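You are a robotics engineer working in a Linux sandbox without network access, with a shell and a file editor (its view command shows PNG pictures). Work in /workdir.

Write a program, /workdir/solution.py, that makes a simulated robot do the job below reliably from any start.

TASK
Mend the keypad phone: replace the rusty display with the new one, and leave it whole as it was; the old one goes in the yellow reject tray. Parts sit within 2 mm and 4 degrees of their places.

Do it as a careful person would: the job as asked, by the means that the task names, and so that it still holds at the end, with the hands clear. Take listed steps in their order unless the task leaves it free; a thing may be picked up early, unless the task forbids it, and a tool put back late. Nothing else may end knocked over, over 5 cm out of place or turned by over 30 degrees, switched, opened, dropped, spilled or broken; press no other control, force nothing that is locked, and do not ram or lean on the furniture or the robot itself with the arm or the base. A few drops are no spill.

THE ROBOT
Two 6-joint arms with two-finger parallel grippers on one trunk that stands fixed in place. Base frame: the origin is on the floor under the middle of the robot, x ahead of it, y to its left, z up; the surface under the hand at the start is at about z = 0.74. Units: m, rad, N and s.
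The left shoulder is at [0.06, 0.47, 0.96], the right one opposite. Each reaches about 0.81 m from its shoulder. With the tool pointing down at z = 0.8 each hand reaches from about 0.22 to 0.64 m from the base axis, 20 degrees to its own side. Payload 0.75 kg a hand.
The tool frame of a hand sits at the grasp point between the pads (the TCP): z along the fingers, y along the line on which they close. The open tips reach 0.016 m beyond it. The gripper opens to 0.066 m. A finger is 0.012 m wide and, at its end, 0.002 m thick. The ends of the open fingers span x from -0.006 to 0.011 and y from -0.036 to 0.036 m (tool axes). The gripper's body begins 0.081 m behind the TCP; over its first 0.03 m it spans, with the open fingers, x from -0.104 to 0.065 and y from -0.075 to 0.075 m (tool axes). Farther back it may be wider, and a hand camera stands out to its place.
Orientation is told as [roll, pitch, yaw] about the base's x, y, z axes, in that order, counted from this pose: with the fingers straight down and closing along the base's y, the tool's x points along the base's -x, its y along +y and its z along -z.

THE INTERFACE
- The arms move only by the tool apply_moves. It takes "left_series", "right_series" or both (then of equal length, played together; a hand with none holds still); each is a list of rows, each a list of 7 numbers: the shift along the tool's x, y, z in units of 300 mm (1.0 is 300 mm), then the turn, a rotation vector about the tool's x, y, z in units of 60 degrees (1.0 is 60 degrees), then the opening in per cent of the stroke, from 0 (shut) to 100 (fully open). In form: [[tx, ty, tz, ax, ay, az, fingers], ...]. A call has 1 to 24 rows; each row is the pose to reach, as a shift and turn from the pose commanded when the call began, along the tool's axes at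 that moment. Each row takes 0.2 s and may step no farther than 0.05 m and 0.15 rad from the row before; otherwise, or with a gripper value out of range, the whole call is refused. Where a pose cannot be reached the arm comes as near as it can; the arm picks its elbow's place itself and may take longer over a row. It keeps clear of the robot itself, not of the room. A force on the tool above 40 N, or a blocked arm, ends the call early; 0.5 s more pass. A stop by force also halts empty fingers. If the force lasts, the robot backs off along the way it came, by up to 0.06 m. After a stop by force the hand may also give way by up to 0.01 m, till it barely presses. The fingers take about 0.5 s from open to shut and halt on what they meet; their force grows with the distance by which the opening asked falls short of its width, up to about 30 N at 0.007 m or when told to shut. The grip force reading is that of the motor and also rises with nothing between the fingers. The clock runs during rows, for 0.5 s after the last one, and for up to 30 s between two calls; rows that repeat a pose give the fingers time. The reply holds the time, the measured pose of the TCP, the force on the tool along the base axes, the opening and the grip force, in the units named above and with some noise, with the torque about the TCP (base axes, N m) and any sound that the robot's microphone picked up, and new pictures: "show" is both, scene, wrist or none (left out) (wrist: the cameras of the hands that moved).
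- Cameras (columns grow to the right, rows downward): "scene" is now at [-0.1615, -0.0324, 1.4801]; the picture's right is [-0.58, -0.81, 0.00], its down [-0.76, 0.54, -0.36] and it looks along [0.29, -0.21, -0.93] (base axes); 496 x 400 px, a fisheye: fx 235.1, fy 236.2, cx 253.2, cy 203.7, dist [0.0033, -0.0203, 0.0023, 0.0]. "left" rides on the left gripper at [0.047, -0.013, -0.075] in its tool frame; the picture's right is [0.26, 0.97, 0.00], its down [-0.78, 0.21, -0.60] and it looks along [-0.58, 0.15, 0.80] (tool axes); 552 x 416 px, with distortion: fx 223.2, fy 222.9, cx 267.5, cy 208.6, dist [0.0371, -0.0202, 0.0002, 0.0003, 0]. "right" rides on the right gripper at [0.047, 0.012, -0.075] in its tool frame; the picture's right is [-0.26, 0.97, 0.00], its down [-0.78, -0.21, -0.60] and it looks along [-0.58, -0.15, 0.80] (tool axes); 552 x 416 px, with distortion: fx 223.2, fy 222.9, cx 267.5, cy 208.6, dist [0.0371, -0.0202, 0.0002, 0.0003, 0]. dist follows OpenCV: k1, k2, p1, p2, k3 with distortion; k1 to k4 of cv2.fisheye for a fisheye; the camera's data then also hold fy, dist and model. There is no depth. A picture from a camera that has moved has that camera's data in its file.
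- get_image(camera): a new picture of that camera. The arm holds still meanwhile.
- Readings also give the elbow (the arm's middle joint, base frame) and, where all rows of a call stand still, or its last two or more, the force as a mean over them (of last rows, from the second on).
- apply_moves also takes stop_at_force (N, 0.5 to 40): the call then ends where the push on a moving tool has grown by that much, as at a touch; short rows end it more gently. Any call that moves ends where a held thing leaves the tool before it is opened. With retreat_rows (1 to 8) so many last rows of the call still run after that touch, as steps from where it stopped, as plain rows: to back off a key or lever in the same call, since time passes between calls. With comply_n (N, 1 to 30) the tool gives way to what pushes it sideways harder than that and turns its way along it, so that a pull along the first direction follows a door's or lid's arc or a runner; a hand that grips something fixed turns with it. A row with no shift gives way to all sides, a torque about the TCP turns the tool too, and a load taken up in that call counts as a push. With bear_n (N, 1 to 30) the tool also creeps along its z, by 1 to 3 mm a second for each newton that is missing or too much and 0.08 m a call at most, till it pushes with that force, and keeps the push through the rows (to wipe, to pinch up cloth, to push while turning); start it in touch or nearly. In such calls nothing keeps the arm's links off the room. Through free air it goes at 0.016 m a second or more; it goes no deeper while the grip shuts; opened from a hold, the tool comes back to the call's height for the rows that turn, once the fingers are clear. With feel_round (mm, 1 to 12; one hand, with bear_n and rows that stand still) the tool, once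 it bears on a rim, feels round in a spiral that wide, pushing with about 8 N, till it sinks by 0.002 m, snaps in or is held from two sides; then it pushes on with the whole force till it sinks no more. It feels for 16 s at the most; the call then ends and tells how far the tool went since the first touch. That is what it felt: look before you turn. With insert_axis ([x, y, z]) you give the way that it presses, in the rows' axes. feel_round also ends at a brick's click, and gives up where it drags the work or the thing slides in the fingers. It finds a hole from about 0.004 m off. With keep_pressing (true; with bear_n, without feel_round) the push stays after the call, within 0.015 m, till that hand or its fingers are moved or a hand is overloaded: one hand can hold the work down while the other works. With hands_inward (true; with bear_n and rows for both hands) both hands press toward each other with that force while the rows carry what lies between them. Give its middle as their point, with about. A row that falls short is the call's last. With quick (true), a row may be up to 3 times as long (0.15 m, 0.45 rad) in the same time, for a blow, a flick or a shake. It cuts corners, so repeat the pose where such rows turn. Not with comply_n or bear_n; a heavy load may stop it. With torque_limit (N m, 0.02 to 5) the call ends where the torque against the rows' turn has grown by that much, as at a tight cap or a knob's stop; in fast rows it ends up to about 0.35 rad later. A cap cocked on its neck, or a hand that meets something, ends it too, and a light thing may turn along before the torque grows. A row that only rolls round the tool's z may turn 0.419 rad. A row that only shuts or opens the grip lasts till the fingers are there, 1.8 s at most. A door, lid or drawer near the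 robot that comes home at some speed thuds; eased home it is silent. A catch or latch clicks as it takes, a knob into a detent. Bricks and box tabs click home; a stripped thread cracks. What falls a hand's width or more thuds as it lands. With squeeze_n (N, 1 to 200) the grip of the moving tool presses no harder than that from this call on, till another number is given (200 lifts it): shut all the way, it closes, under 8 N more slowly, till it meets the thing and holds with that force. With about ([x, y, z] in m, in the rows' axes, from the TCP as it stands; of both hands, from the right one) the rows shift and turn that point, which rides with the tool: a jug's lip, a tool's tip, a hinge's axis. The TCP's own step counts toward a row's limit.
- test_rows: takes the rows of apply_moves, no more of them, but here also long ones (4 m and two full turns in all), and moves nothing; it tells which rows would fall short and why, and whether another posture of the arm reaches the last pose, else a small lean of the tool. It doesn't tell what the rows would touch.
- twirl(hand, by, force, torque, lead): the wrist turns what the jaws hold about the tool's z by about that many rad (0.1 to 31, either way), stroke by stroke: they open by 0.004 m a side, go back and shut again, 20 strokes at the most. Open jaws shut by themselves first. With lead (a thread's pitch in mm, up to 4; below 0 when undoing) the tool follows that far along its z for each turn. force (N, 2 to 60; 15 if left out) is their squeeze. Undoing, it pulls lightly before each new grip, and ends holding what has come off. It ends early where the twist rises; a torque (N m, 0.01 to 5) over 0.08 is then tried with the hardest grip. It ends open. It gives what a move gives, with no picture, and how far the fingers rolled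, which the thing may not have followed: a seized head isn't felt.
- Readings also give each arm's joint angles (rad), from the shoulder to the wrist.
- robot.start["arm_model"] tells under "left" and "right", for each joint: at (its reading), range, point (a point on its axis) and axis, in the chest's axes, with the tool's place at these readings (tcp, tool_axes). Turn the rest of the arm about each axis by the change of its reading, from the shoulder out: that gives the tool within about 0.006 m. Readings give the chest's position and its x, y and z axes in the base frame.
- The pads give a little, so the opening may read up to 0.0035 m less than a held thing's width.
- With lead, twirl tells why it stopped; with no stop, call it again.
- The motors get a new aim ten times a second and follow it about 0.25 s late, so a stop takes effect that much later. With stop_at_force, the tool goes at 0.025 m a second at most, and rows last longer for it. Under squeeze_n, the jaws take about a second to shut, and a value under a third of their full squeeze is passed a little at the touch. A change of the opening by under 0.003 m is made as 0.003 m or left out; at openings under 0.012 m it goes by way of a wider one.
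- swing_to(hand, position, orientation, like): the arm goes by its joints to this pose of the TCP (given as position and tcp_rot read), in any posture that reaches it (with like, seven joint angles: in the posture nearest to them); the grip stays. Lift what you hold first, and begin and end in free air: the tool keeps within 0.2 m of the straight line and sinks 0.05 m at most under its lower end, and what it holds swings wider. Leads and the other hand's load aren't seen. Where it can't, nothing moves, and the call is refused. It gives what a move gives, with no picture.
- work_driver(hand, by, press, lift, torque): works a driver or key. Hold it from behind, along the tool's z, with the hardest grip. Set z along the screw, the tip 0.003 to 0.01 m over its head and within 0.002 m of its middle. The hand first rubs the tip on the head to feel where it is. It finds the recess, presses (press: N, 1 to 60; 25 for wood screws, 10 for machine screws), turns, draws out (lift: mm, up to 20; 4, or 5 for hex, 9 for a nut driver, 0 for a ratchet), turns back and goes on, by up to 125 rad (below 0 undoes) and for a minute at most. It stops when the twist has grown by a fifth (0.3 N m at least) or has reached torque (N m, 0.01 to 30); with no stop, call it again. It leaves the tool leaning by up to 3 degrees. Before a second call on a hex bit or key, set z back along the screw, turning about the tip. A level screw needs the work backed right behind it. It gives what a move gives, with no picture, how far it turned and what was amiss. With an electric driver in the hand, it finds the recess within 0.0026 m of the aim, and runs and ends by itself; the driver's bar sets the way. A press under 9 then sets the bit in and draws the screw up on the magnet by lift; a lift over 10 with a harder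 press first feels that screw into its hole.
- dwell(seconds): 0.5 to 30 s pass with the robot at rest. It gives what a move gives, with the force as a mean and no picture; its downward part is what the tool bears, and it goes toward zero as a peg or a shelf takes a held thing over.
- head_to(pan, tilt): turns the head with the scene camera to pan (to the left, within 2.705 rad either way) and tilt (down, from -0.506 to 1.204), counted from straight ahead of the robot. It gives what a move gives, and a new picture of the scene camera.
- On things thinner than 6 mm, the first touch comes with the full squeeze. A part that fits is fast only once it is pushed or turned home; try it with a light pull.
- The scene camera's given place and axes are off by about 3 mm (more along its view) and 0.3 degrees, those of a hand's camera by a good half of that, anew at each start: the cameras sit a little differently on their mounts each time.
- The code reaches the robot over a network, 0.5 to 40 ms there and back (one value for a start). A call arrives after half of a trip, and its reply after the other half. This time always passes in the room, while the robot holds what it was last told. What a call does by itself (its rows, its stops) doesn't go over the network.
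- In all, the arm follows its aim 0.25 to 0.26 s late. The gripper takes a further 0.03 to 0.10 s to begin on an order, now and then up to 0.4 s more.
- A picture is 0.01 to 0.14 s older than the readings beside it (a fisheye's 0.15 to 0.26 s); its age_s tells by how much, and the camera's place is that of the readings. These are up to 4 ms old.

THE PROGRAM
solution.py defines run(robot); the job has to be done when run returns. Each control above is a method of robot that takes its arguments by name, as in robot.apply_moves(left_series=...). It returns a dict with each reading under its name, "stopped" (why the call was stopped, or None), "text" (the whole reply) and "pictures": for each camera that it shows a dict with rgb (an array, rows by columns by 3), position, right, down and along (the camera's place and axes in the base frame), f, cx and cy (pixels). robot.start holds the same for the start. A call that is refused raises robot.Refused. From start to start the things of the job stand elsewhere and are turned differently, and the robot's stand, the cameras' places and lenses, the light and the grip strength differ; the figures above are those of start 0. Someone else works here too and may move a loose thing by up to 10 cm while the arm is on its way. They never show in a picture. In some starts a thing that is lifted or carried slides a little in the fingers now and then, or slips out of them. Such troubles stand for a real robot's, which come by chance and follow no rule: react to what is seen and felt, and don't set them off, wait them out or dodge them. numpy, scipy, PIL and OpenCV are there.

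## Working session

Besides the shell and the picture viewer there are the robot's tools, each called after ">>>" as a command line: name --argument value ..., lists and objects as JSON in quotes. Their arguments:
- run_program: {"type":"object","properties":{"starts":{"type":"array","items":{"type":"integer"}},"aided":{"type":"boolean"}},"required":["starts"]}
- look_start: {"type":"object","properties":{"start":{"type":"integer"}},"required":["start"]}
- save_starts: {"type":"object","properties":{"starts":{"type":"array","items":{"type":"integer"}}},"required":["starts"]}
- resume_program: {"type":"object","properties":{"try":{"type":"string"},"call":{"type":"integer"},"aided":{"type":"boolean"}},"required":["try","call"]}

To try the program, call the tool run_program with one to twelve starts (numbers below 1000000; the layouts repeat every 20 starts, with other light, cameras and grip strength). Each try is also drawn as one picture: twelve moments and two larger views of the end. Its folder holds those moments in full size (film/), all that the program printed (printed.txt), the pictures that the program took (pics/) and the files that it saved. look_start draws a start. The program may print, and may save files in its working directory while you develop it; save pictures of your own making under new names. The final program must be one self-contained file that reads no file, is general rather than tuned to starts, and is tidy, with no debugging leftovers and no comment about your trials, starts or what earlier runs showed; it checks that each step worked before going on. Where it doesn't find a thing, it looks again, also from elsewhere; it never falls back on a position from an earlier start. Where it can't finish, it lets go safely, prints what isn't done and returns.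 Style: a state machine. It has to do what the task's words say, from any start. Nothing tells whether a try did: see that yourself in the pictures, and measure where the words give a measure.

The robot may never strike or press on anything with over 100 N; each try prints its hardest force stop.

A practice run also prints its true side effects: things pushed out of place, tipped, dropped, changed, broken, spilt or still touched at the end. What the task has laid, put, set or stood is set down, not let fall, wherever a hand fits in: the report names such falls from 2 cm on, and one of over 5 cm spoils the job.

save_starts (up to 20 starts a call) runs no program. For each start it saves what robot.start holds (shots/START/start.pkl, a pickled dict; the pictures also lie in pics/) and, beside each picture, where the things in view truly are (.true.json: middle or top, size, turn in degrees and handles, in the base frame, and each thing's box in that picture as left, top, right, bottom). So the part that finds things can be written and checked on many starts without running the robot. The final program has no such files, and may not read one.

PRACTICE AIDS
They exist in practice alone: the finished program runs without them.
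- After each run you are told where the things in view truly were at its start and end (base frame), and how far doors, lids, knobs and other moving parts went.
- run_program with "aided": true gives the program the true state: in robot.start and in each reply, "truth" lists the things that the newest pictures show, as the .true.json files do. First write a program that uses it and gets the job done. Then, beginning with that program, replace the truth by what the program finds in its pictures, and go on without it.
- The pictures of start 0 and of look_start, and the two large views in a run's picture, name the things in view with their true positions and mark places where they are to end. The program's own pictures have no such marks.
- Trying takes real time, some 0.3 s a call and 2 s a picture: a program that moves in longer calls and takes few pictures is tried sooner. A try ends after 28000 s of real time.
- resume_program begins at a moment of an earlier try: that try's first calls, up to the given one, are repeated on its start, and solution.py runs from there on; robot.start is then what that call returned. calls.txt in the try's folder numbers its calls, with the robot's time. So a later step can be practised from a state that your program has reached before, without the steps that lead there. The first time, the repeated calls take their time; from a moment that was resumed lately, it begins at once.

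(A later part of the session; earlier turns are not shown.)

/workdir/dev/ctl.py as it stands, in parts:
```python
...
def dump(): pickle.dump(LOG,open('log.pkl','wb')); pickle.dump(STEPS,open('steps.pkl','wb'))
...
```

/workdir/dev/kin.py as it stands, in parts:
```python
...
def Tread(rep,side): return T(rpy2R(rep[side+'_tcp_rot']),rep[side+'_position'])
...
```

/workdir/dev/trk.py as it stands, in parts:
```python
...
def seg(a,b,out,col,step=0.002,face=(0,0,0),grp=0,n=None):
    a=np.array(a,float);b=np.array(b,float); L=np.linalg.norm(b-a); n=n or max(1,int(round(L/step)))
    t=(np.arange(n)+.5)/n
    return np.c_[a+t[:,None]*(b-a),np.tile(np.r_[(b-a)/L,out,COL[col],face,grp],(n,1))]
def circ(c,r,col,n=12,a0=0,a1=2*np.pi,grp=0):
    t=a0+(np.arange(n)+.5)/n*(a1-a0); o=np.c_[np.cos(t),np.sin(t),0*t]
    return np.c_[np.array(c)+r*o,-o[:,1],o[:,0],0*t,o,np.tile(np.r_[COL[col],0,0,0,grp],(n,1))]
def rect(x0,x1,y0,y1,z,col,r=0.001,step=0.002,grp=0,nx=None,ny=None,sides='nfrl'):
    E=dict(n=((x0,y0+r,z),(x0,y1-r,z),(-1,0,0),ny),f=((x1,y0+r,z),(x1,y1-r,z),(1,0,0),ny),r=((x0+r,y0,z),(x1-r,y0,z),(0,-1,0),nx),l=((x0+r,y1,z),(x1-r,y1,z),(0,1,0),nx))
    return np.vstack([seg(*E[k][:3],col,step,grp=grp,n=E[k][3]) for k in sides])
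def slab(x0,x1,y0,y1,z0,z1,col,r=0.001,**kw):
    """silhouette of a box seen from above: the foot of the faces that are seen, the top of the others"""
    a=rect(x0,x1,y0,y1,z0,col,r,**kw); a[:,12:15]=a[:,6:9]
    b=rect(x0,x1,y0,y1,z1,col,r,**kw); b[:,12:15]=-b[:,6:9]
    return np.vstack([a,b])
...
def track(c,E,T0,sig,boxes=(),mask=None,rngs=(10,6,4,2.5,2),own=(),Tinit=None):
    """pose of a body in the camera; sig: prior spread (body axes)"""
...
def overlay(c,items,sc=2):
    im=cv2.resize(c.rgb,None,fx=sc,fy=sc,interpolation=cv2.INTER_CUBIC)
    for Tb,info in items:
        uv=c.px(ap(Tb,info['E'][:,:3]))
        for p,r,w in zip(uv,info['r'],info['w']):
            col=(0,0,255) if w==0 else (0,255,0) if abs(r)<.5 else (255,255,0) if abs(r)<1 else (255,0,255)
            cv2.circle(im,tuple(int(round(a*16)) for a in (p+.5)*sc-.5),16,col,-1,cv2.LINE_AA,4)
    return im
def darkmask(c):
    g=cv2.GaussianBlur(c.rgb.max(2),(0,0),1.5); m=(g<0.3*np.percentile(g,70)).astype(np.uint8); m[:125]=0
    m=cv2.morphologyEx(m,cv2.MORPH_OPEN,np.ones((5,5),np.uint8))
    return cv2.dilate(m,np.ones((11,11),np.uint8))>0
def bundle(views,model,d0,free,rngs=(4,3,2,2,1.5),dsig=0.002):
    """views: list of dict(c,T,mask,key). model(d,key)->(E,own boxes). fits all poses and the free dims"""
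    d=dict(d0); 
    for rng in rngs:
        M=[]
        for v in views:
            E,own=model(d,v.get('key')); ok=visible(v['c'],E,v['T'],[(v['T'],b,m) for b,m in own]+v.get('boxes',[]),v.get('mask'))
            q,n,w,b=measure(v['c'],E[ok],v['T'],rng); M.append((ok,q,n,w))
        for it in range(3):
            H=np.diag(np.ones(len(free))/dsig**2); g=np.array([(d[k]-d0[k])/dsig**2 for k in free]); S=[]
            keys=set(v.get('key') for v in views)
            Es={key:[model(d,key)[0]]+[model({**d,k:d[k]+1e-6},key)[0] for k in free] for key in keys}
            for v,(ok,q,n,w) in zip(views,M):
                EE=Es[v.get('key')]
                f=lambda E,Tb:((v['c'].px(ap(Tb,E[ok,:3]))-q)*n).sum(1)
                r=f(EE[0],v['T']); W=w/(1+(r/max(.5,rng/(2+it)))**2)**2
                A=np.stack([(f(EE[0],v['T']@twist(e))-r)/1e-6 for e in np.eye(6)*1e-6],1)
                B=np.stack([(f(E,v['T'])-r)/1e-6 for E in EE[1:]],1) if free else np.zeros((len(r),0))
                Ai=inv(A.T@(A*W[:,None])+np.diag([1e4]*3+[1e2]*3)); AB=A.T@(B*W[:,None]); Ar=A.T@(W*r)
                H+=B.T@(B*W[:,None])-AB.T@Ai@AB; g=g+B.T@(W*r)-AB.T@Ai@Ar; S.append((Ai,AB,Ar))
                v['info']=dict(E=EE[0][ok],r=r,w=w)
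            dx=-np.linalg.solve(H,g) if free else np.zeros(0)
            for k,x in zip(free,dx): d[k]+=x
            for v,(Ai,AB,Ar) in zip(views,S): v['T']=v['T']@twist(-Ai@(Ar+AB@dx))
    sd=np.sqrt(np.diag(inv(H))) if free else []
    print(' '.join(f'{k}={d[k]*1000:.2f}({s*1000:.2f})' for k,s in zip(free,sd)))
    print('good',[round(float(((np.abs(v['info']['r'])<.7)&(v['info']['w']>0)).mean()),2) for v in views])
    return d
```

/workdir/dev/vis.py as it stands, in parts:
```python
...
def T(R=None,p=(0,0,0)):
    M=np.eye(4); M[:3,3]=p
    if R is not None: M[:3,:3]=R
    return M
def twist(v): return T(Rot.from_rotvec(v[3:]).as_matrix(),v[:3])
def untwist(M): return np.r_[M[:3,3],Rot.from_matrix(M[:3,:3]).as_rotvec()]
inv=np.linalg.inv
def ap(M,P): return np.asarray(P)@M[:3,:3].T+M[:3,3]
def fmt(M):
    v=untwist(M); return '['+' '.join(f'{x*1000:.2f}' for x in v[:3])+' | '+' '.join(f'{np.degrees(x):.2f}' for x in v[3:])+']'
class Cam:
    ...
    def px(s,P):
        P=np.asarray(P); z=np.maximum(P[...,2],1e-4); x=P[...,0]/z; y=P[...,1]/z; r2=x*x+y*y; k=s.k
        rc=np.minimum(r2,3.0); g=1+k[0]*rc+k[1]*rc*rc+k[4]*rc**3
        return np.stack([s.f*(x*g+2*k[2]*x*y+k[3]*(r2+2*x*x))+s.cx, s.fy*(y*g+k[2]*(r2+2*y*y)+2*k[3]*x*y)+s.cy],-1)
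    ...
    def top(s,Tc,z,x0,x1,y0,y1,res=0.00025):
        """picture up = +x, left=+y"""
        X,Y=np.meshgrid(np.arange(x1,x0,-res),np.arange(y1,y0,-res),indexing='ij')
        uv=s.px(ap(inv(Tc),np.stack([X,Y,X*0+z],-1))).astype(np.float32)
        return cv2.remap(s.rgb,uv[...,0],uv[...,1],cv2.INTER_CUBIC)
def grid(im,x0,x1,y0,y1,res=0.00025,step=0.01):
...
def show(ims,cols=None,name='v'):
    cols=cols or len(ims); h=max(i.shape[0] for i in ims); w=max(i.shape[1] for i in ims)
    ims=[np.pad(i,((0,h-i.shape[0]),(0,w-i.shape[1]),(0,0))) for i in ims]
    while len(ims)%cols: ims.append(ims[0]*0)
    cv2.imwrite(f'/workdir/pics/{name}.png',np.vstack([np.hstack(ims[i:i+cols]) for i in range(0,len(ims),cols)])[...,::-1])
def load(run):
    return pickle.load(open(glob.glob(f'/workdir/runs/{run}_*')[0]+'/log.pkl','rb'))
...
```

View /workdir/pics/v.png

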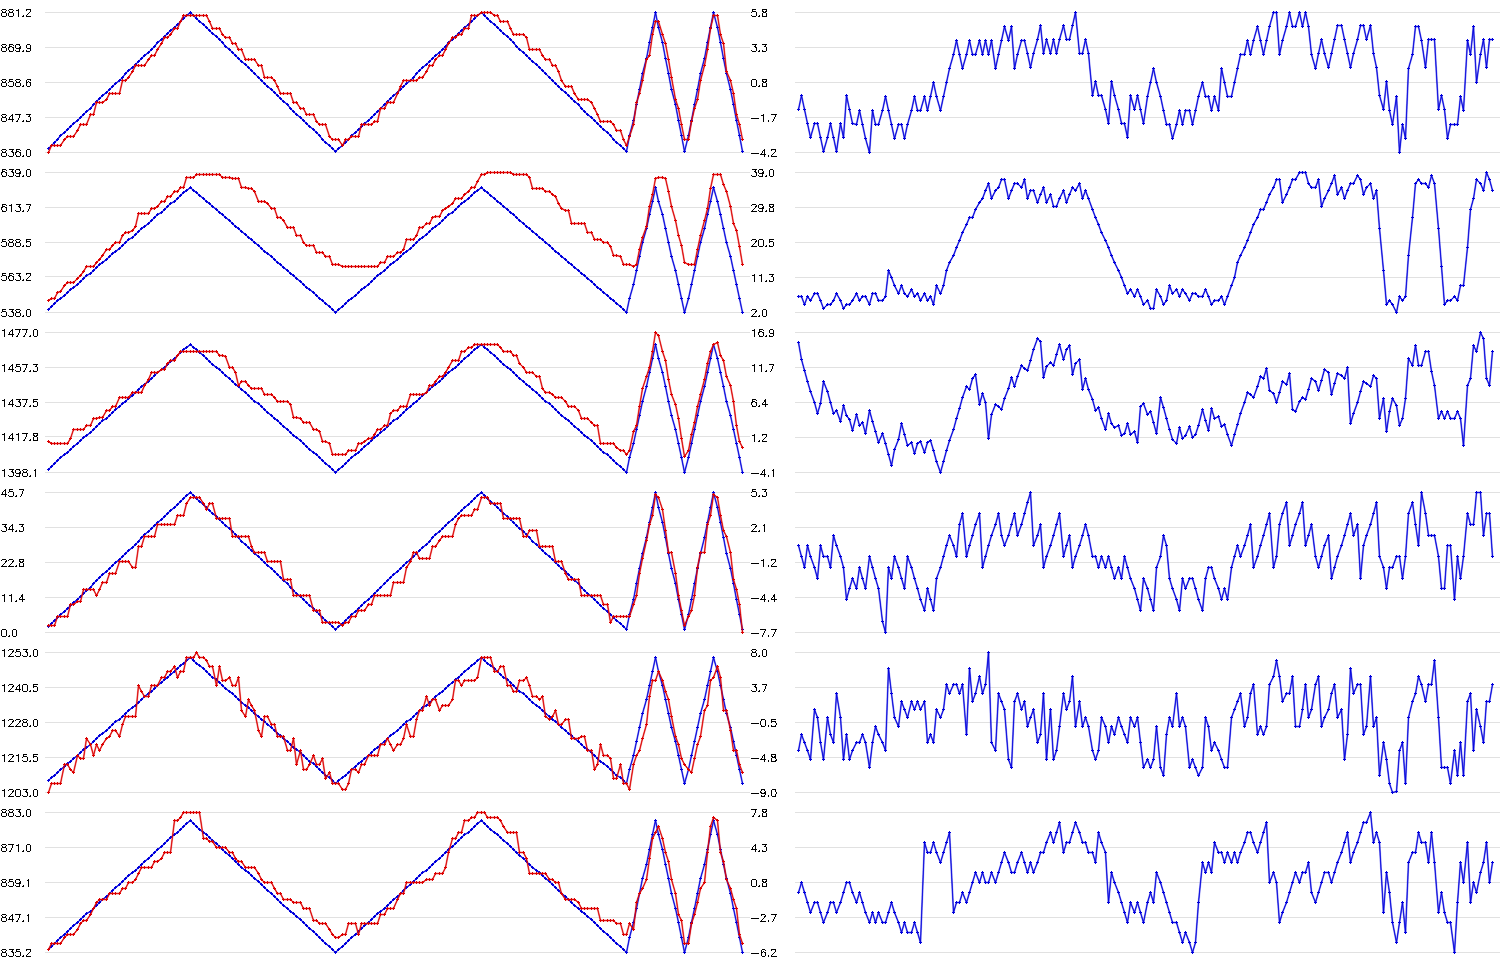

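```bash
cd /workdir; cat > /tmp/a.py <<'E'
import sys; sys.path.insert(0,'/workdir/dev')
from trk import *; from kin import *
d0=dict(px0=-.090,px1=.090,py=.0425,pz=.006,sx0=-.078,sx1=.078,sy=.033,sr=.0034,jz=.029,j0=-.070,j1=-.0585,j2=.0585,j3=.066,jy=.017)
def model(d,key=None):
    E=[slab(d['px0'],d['px1'],-d['py'],d['py'],0,d['pz'],'dark',.007,nx=60,ny=26)]
    E+=[circ((x,y,d['pz']),d['sr'],'bright') for x in (d['sx0'],d['sx1']) for y in (-d['sy'],d['sy'])]
    E+=[rect(d['j0'],d['j1'],-d['jy'],d['jy'],d['jz'],'orange',nx=4,ny=14),rect(d['j2'],d['j3'],-d['jy'],d['jy'],d['jz'],'orange',nx=4,ny=14)]
    return np.vstack(E),[((-.057,.057,-.024,.024,.026,.030),0),((-.057,.057,-.023,.023,.03,key),0.0005),((-.069,.065,-.019,.019,.007,.026),0),((.07,.096,-.009,.009,.018,.038),0)]
W=T(p=[.385,-.11,.74]); Ec=W@twist(np.array([0,.006,.002,.03,.0,-.01]))@inv(W)
views=[]
for run,tags in (('009',dict(v1=.04,v2=.04,v3=.035)),('010',dict(v4=.034,v5=.031))):
    n5=0
    for l in load(run):
        if l[0] not in tags: continue
        if l[0]=='v5':
            n5+=1
            if n5>3: continue
        c=Cam(l[2]['pictures']['right']); T0=inv(Ec@c.T)@W; m=darkmask(c); E,own=model(d0,tags[l[0]])
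        Tb,info=track(c,E,T0,[.004]*3+[.02]*3,mask=m,own=own,rngs=(20,14,10,6,4,3))
        views.append(dict(c=c,T=Tb,mask=m,T0=T0,key=tags[l[0]],tag=l[0]))
d=bundle(views,model,d0,[k for k in d0 if k not in('px0','px1')],rngs=(6,4,3,3,2,2))
pickle.dump(views,open('/tmp/views.pkl','wb'))
ims=[]
for tag,z,i in [('v1',.0445,1),('v2',.039,1),('v3',.034,0),('v4',.033,0),('v5',.029,0)]:
    v=[v for v in views if v['tag']==tag]; a=(-.07,.07,-.03,.03)
    A=v[1]['c'].top(inv(v[1]['T']),z,*a,res=.00016); B=v[2]['c'].top(inv(v[2]['T']),z,*a,res=.00016); A[:440]=B[:440]
    ims.append(grid((255*(A/255.)**.75).astype(np.uint8),*a,res=.00016))
show(ims)
E
python3 /tmp/a.py
```

```text
py=42.93(0.03) pz=5.89(0.60) sx0=-77.81(0.06) sx1=78.56(0.09) sy=32.98(0.05) sr=3.42(0.03) jz=29.26(0.62) j0=-70.96(0.07) j1=-59.83(0.07) j2=59.55(0.30) j3=70.74(0.17) jy=17.38(0.04)
good [1.0, 0.99, 1.0, 0.92, 0.56, 1.0, 0.94, 0.93, 0.93, 0.89, 0.54, 0.94, 0.99, 0.98, 1.0, 0.94, 0.53, 1.0, 0.95, 0.94, 0.99, 0.87, 0.52, 0.95, 1.0, 0.99, 1.0]
```

View /workdir/pics/v.png

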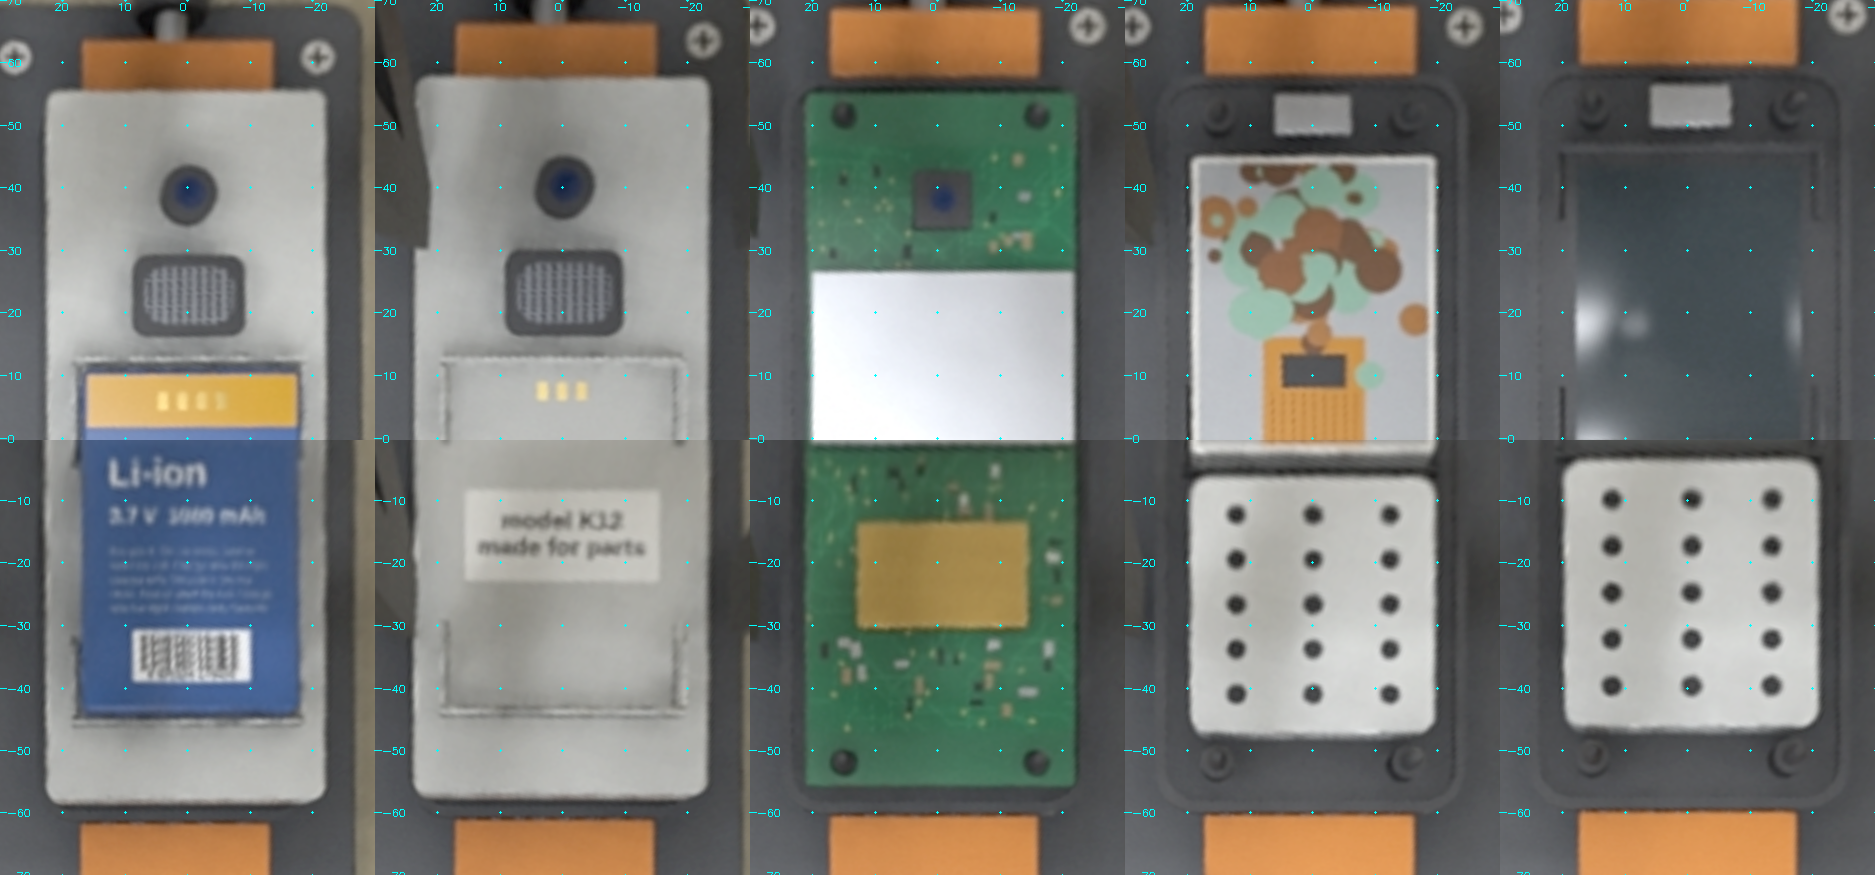

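```bash
cd /workdir; cat > dev/cal1.py <<'E'
import sys; sys.path.insert(0,'/workdir/dev')
from trk import *; from kin import *
d0=dict(px0=-88,px1=88,py=42,pz=6,sx0=-76.3,sx1=76.5,sy=32.3,sr=3.35,jz=29,j0=-69.3,j1=-58.5,j2=58.3,j3=69.2,jy=17,
 cz=45.5,lx=38.5,lr=5.5,gx=22.3,gs=3.2,gy=6.5,
 hz=39.2,hz0=34.5,hlx=38.5,hlr=4.6,hlz=43,sp0=16,sp1=28.5,spy=9,spz=42.5,la0=-22,la1=-8,lay=15.2,
 bx=-16,bz=44.7,bo=2,bc0=-37.5,bc1=-29.5,bcy=9,
 pbz=34.2,s0=0,s1=26.2,sy2=20.5,sz=36.2,g0=-29.3,g1=-13,gy2=13.3,gz=35,hx=50.5,hy=15.2,
 dx=21,dz=33,f1=15.5,fy=7.8,c0=8,c1=13,cy=5,cz2=33.2,
 k0=-46.3,k1=-5.3,ky=19,kz=32.5,kx=-25.5,ks=7,kdy=12,kr=1.4,e0=48.5,e1=55,ey=6.2,ez=31)
d0={k:v/1000 for k,v in d0.items()}
def model(d,key):
    E=[slab(d['px0'],d['px1'],-d['py'],d['py'],0,d['pz'],'dark',.007,nx=60,ny=26)]
    E+=[circ((x,y,d['pz']),d['sr'],'bright') for x in (d['sx0'],d['sx1']) for y in (-d['sy'],d['sy'])]
    if key!='cov': E+=[rect(d['j0'],d['j1'],-d['jy'],d['jy'],d['jz'],'orange',nx=4,ny=14),rect(d['j2'],d['j3'],-d['jy'],d['jy'],d['jz'],'orange',nx=4,ny=14)]
    else: E+=[rect(d['j0'],d['j1'],-d['jy'],d['jy'],d['jz'],'orange',nx=4,ny=14,sides='nrl')]
    B=[((-.057,.057,-.024,.024,.026,.0295),0),((-.069,.069,-.0168,.0168,.007,.028),0),((.07,.096,-.009,.009,.018,.038),0)]
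    if key=='cov':
        E+=[rect(-.058,.058,-.025,.025,d['cz'],'red',.005,nx=50,ny=20),circ((d['lx'],0,d['cz']),d['lr'],'notred',16)]; B+=[((-.0575,.0575,-.0245,.0245,.03,.045),0)]
    if key in('bat','cha'):
        E+=[rect(-.056,.056,-.023,.023,d['hz'],'bright',.004,nx=50,ny=20),circ((d['hlx'],0,d['hlz']),d['hlr'],'dark',8,-1.3,1.3),
            rect(d['sp0'],d['sp1'],-d['spy'],d['spy'],d['spz'],'dark',.003,nx=4,ny=7,sides='f')]; B+=[((-.0555,.0555,-.0225,.0225,.0345,.0385),0)]
    if key=='cha': E+=[rect(d['la0'],d['la1'],-d['lay'],d['lay'],d['hz'],'bright',nx=6,ny=14)]
    if key=='bat':
        b=d['bx']; E+=[rect(b-.0265,b+.0265,-.017,.017,d['bz'],'blue',nx=24,ny=16,sides='n'),rect(b-.0265,d['bo'],-.017,.017,d['bz'],'blue',nx=22,ny=16,sides='rl'),
            rect(d['bo'],b+.0265,-.017,.017,d['bz'],'orange',nx=3,ny=16),rect(d['bc0'],d['bc1'],-d['bcy'],d['bcy'],d['bz'],'bright',nx=4,ny=9)]
        B+=[((-.042,.010,-.0165,.0165,.039,.044),0)]
    if key=='pcb':
        E+=[rect(-.054,-.001,-.021,.021,d['pbz'],'green',nx=26,ny=20,sides='nrl'),rect(.028,.054,-.021,.021,d['pbz'],'green',nx=12,ny=20,sides='frl'),
            rect(d['s0'],d['s1'],-d['sy2'],d['sy2'],d['sz'],'bright',nx=12,ny=20),rect(d['g0'],d['g1'],-d['gy2'],d['gy2'],d['gz'],'orange',nx=8,ny=13)]
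        B+=[((-.0535,.0535,-.0205,.0205,.033,.0337),0),((0.001,.025,-.020,.020,.034,.0357),0)]
    if key in('dis','shell'):
        E+=[rect(d['k0'],d['k1'],-d['ky'],d['ky'],d['kz'],'bright',.004,nx=18,ny=16),rect(d['e0'],d['e1'],-d['ey'],d['ey'],d['ez'],'bright',nx=3,ny=6)]
        E+=[circ((d['kx']+i*d['ks'],j*d['kdy'],d['kz']),d['kr'],'dark',4) for i in range(-2,3) for j in (-1,0,1)]
    if key=='dis':
        x=d['dx']; E+=[rect(x-.023,x+.023,-.019,.019,d['dz'],'bright',nx=22,ny=18),rect(x-.022,d['f1'],-d['fy'],d['fy'],d['dz'],'orange',nx=8,ny=8,sides='frl'),
            rect(d['c0'],d['c1'],-d['cy'],d['cy'],d['cz2'],'dark',nx=2,ny=5)]
        B+=[((-.0015,.0435,-.0185,.0185,.029,.0325),0)]
    return np.vstack(E),B
if __name__=='__main__':
    W=T(p=[.385,-.11,.74]); Ec=W@twist(np.array([0,.006,.002,.03,.0,-.01]))@inv(W)
    views=[]
    for run,tags in (('006',dict(top='cov',side='cov')),('008',dict(a='cov',b='cov',v='bat')),('009',dict(v1='bat',v2='cha',v3='pcb',bat_a='bat',bat_b='bat',cha_a='cha',cha_b='cha')),('010',dict(v4='dis',v5='shell',pcb_a='pcb',pcb_b='pcb',dis_b='dis'))):
        n5=0
        for l in load(run):
            if l[0] not in tags: continue
            if l[0]=='v5':
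                n5+=1
                if n5>3: continue
            c=Cam(l[2]['pictures']['right']); m=darkmask(c); E,own=model(d0,tags[l[0]]); best=None
            for ec in (Ec,np.eye(4),W@twist(np.array([0,.003,.002,.015,.02,-.02]))@inv(W)):
                T0=inv(ec@c.T)@W
                Tb,info=track(c,E,T0,[.004]*3+[.02]*3,mask=m,own=own,rngs=(20,14,10,6,4,3))
                if best is None or info['good']>best[1]: best=(Tb,info['good'])
            views.append(dict(c=c,T=best[0],mask=m,T0=T0,key=tags[l[0]],tag=l[0]))
    d=bundle(views,model,d0,[k for k in d0 if k not in('cz','gx','gs','gy','hz0','hx','hy')],rngs=(5,4,3,2,2,1.5,1.5),dsig=.001)
    pickle.dump((views,d),open('/tmp/views.pkl','wb'))
    I=[4,10,15,22,24,33,38,43,47]
    show([overlay(views[i]['c'],[(views[i]['T'],views[i]['info'])],1.15)[:290] for i in I],3)
E
python3 dev/cal1.py
```

```text
px0=-88.18(0.07) px1=87.66(0.13) py=41.97(0.04) pz=6.52(0.13) sx0=-76.31(0.07) sx1=76.63(0.12) sy=32.22(0.04) sr=3.35(0.02) jz=29.16(0.10) j0=-69.54(0.05) j1=-58.65(0.04) j2=58.27(0.11) j3=69.14(0.10) jy=17.02(0.04) lx=38.37(0.14) lr=5.56(0.09) hz=39.03(0.09) hlx=38.49(0.32) hlr=4.33(0.23) hlz=43.15(0.25) sp0=16.00(1.00) sp1=28.90(0.14) spy=9.00(1.00) spz=41.80(0.25) la0=-23.02(0.09) la1=-8.83(0.09) lay=15.14(0.08) bx=-16.63(0.05) bz=44.08(0.10) bo=1.62(0.06) bc0=-38.69(0.07) bc1=-30.43(0.07) bcy=9.19(0.07) pbz=33.99(0.12) s0=-2.42(0.10) s1=25.77(0.11) sy2=20.20(0.06) sz=36.04(0.14) g0=-30.57(0.09) g1=-14.38(0.09) gy2=13.14(0.05) gz=35.38(0.16) dx=20.73(0.10) dz=33.03(0.14) f1=15.52(0.13) fy=7.94(0.06) c0=7.65(0.14) c1=12.81(0.15) cy=5.03(0.12) cz2=32.90(0.25) k0=-46.38(0.07) k1=-6.18(0.09) ky=19.08(0.04) kz=32.93(0.12) kx=-26.24(0.07) ks=7.01(0.03) kdy=12.03(0.04) kr=1.43(0.02) e0=47.71(0.22) e1=54.05(0.21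) ey=6.16(0.17) ez=31.62(0.27)
good [0.93, 0.98, 0.97, 0.85, 0.84, 0.79, 0.99, 0.97, 0.98, 0.97, 0.93, 0.88, 0.99, 0.99, 0.89, 0.98, 0.87, 0.85, 0.98, 0.91, 0.91, 0.97, 0.86, 0.94, 0.49, 0.52, 0.6, 0.51, 0.43, 0.95, 0.93, 0.96, 0.88, 0.79, 0.95, 0.98, 0.98, 0.94, 0.95, 0.98, 0.93, 0.85, 0.94, 0.98, 1.0, 0.98, 1.0]Traceback (most recent call last):
  File "/workdir/dev/cal1.py", line 58, in <module>
    show([overlay(views[i]['c'],[(views[i]['T'],views[i]['info'])],1.15)[:290] for i in I],3)
                  ~~~~~^^^
IndexError: list index out of range
```

View /workdir/pics/v.png

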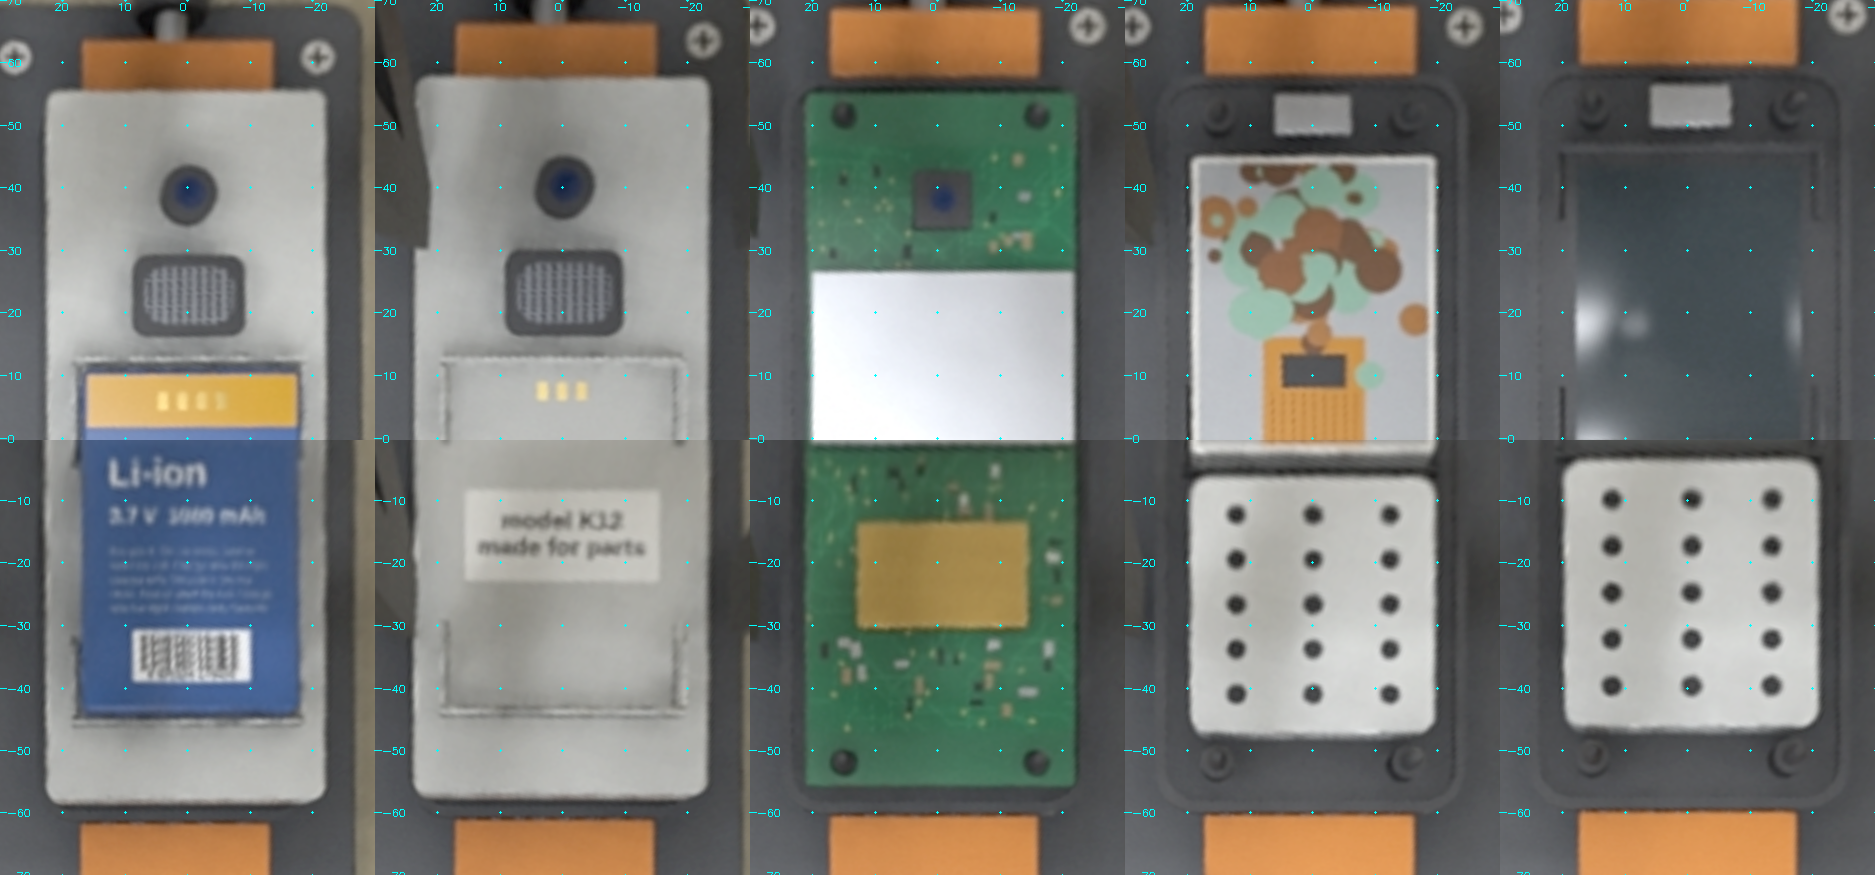

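```bash
cd /workdir; cat > /tmp/a.py <<'E'
import sys; sys.path.insert(0,'/workdir/dev')
from trk import *; from kin import *
ims=[]
for s,side in ((5,'right'),(5,'left')):
    st=pickle.load(open(f'shots/{s}/start.pkl','rb')); c=Cam(st['pictures'][side]); Tb=inv(c.T)@Tread(st,side)
    im=cv2.resize((255*(c.rgb/255.)**.55).astype(np.uint8),None,fx=1.7,fy=1.7,interpolation=cv2.INTER_CUBIC)
    for sg in (-1,1):
        for z in (.016,0,-.016):
            for x in (-.006,.006):
                p=(c.px(ap(Tb,[[x,sg*.033,z]]))[0]+.5)*1.7-.5; cv2.circle(im,tuple(p.round().astype(int)),2,(255,0,0),-1)
    ims.append(im[170:])
show(ims,2)
for s in range(20):
    st=pickle.load(open(f'shots/{s}/start.pkl','rb'))
    if s<8: print([ (fmt(inv(Tread(st,k))@Cam(st['pictures'][k]).T),st['pictures'][k]['f']) for k in ('left','right')])
E
python3 /tmp/a.py
```

```text
[('[46.81 -12.24 -74.53 | -31.15 -23.89 72.38]', 223.2), ('[47.29 12.91 -76.36 | -25.63 -33.29 100.80]', 223.2)]
[('[47.70 -12.54 -74.53 | -31.22 -23.96 72.55]', 223.2), ('[47.43 11.89 -76.61 | -25.68 -33.30 100.97]', 223.2)]
[('[46.50 -11.96 -74.99 | -31.25 -23.93 72.37]', 223.2), ('[47.23 13.27 -76.24 | -25.73 -33.31 100.81]', 223.2)]
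[('[47.08 -11.84 -74.73 | -31.16 -23.97 72.42]', 223.2), ('[47.88 12.48 -76.36 | -25.63 -33.35 100.73]', 223.2)]
[('[47.31 -13.19 -74.92 | -31.10 -24.09 72.53]', 223.2), ('[46.63 11.91 -76.43 | -25.74 -33.37 100.76]', 223.2)]
[('[46.93 -13.34 -74.75 | -31.28 -24.08 72.55]', 223.2), ('[46.41 12.74 -76.48 | -25.77 -33.34 100.93]', 223.2)]
[('[46.82 -12.24 -74.56 | -31.17 -23.94 72.42]', 223.2), ('[47.22 13.33 -76.34 | -25.61 -33.33 100.81]', 223.2)]
[('[47.36 -11.85 -74.58 | -31.14 -24.09 72.48]', 223.2), ('[47.39 12.76 -76.13 | -25.67 -33.42 100.81]', 223.2)]
```

View /workdir/pics/v.png

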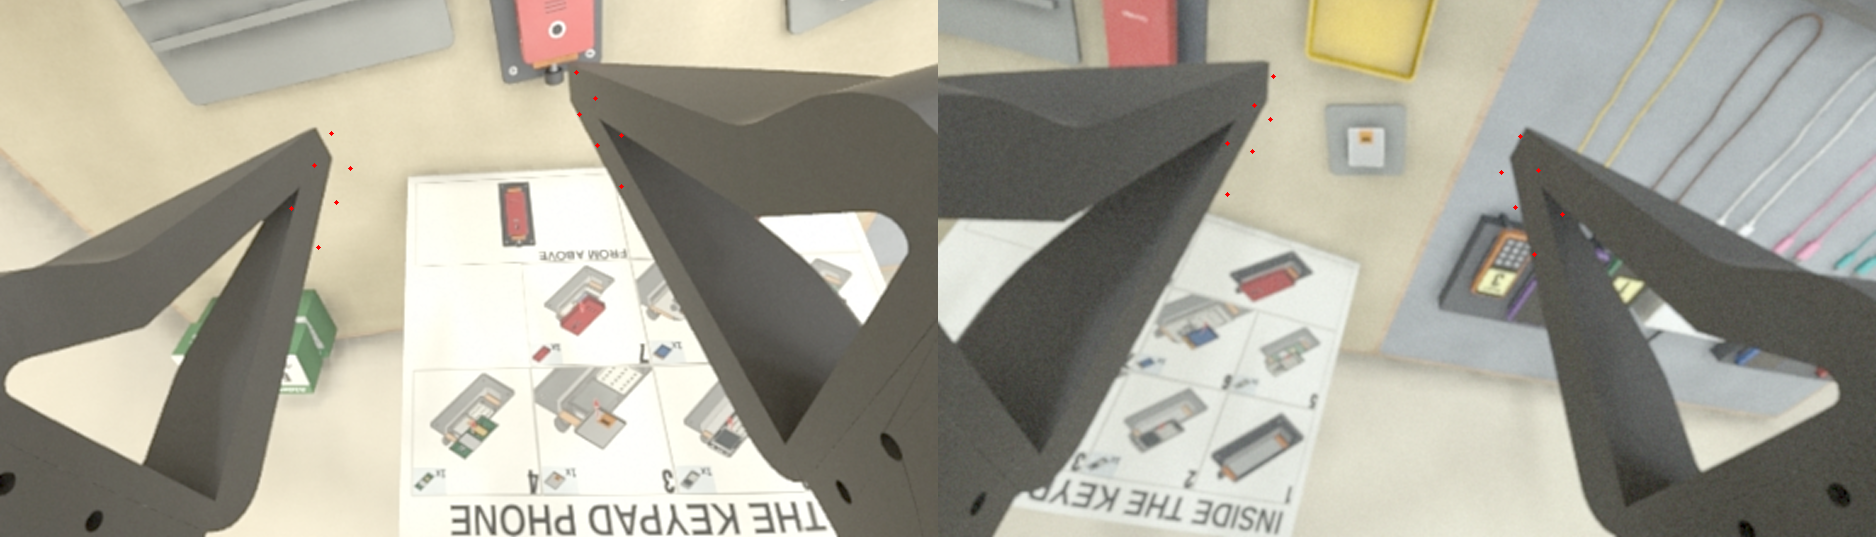

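```bash
cd /workdir; python3 - <<'E'
s=open('dev/trk.py').read()
s=s.replace("Ai=inv(A.T@(A*W[:,None])+np.diag([1e4]*3+[1e2]*3)); AB=A.T@(B*W[:,None]); Ar=A.T@(W*r)",
"pw=np.array(v['sig'])**-2. if 'sig' in v else np.array([1e4]*3+[1e2]*3)\n                Ai=inv(A.T@(A*W[:,None])+np.diag(pw)); AB=A.T@(B*W[:,None]); Ar=A.T@(W*r)+(pw*untwist(inv(v['T0'])@v['T']) if 'sig' in v else 0)")
open('dev/trk.py','w').write(s)
E
cat > dev/cal2.py <<'E'
import sys; sys.path.insert(0,'/workdir/dev')
from trk import *; from kin import *
d0=dict(a=.005,tb=.0008,bx=.012,by=.008,cx=-.004,cy=0.0,tc=0.0)
def model(d,w):
    E=[]; a=d['a']
    for s in (-1,1):
        y=w/2
        E+=[seg((-a*.75,s*y,.016),(a*.75,s*y,.016),(0,-s,1),'dark',n=8)]
        p=np.array([a,s*(y+d['tb']),.016]); v=np.array([d['bx'],s*d['by'],-.03]); E+=[seg(p+.08*v,p+v,(1,0,0),'dark',n=20)]
        p=np.array([-a,s*(y+d['tc']),.016]); v=np.array([d['cx'],s*d['cy'],-.03]); E+=[seg(p+.08*v,p+v,(-1,-s,0),'dark',n=20)]
    return np.vstack(E),[]
def init(c,T0,E):
    best=None
    for dx in np.arange(-.006,.0061,.003):
        for dy in np.arange(-.006,.0061,.003):
            Tb,info=track(c,E,T0,[.003]*3+[.003]*3,rngs=(6,4,3),Tinit=T0@T(p=(dx,dy,0)))
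            sc=(info['w']*np.exp(-(info['r']/1.5)**2)).sum()
            if best is None or sc>best[0]: best=(sc,Tb)
    return best[1]
if __name__=='__main__':
    st=pickle.load(open(f'shots/5/start.pkl','rb')); c=Cam(st['pictures']['right']); T0=inv(c.T)@Tread(st,'right')
    # first guess from hand-read points
    obs=[((316,298-0),(331,328),(150,378),(285,540)),((570,232),(570,268),(860,246),(700,505))]
    obs=(np.array(obs,float)+.5)/1.7-.5
    def f(x):
        d=dict(zip(d0,x[:7])); Tb=T0@T(p=x[7:10]); r=[]
        for s,o in zip((-1,1),obs):
            a=d['a']; P=np.array([[a,s*(.033+d['tb']),.016],[-a,s*.033,.016]]); V=np.array([[d['bx'],s*d['by'],-.03],[d['cx'],s*d['cy'],-.03]])
            u=c.px(ap(Tb,P)); u2=c.px(ap(Tb,P+V)); r+=list((u-o[:2]).ravel())
            for k in (0,1): t=(u2[k]-u[k])/np.linalg.norm(u2[k]-u[k]); e=o[2+k]-u[k]; r.append(t[0]*e[1]-t[1]*e[0])
        return np.r_[r,x[6]*1e4,x[7:]*100]
    r=least_squares(f,np.r_[list(d0.values()),0,0,0],x_scale=.001); print(r.x*1000,r.fun); d0=dict(zip(d0,r.x[:7]))
    views=[]
    for s in range(20):
        st=pickle.load(open(f'shots/{s}/start.pkl','rb'))
        for side in ('left','right'):
            c=Cam(st['pictures'][side]); T0=inv(c.T)@Tread(st,side)
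            views.append(dict(c=c,T0=T0,T=init(c,T0,model(d0,.066)[0]),key=.066,sig=[.003]*3+[.002]*3))
    d=bundle(views,model,d0,[k for k in d0 if k!='tc'],rngs=(4,3,2,2,2),dsig=.003)
    X=np.array([untwist(inv(v['T0'])@v['T']) for v in views])*1000
    for k in (0,1): print(X[k::2].mean(0),X[k::2].std(0))
    print(X[21]); print(X[:,:3].round(1).reshape(20,6))
    show([overlay(v['c'],[(v['T'],v['info'])],1.5)[170:480,100:750] for v in views[10:12]+views[20:22]],2)
E
python3 dev/cal2.py
```

```text
[  4.687    0.3074   7.0342  10.0512 -12.1934   3.8027  -0.       4.797   -2.0885  -2.2568] [-0.6981 -0.2482  0.4622 -1.0115 -0.      0.     -0.3717  0.5512  0.6648  0.5723  0.     -0.     -0.      0.4797 -0.2088 -0.2257]
a=4.67(0.08) tb=3.89(0.53) bx=6.36(0.21) by=11.71(0.73) cx=-11.00(0.23) cy=3.07(0.11)
good [0.93, 1.0, 0.92, 0.98, 0.96, 0.93, 0.89, 1.0, 0.91, 1.0, 0.96, 0.99, 0.92, 1.0, 0.94, 0.98, 0.95, 0.9, 0.98, 1.0, 0.98, 1.0, 0.95, 1.0, 0.91, 1.0, 0.9, 1.0, 0.96, 0.99, 0.94, 0.97, 0.96, 1.0, 0.93, 0.93, 0.88, 0.96, 0.95, 0.95]
[ 2.8872 -0.1412  0.4896  0.0524 -0.021   0.006 ] [1.6747 1.216  1.6694 0.4542 0.133  0.8148]
[ 4.0407 -0.2634 -1.2355 -0.0429  0.0697  0.2591] [1.6131 1.4558 1.9865 0.4175 0.1641 0.8584]
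[ 3.0144 -2.6429 -0.7306  0.5166 -0.0808 -0.6815]
[[ 1.2  1.1  2.5  3.2  2.2  0.3]
 [ 4.1 -0.8  0.3  5.6 -0.  -5.2]
 [ 2.4  0.7 -1.4  4.7 -1.2 -3.2]
 [-0.1 -0.6  0.6  5.   0.6 -1.6]
 [ 4.7 -1.8 -2.6  1.7 -1.5 -0.5]
 [ 4.6 -0.7 -1.5  4.2 -2.3 -1.9]
 [ 1.5  2.6 -0.2  4.7  0.1  0.4]
 [ 3.6  0.8 -0.7  3.9 -2.9 -1.4]
 [ 4.   0.5  0.6  7.4 -0.4 -4.3]
 [ 3.7 -0.7  0.7  7.9  0.1 -5.7]
 [ 5.   0.  -0.1  3.  -2.6 -0.7]
 [-0.4 -0.6  4.   3.7  0.9 -0.6]
 [ 3.6 -1.9 -0.7  4.6 -0.1 -1.6]
 [ 4.3  1.3  2.3  5.   0.9 -1.1]
 [ 2.   0.7  1.1  3.  -0.5  0.1]
 [ 6.  -0.2 -1.6  1.9 -0.3 -1.4]
 [ 1.8  0.2  3.6  3.5  1.8 -0.3]
 [ 2.  -1.5  1.1  2.4 -2.3  2.1]
 [ 2.3  0.7  1.2  3.3  1.4  1.3]
 [ 1.5 -2.6  0.7  2.   1.   0.6]]
```

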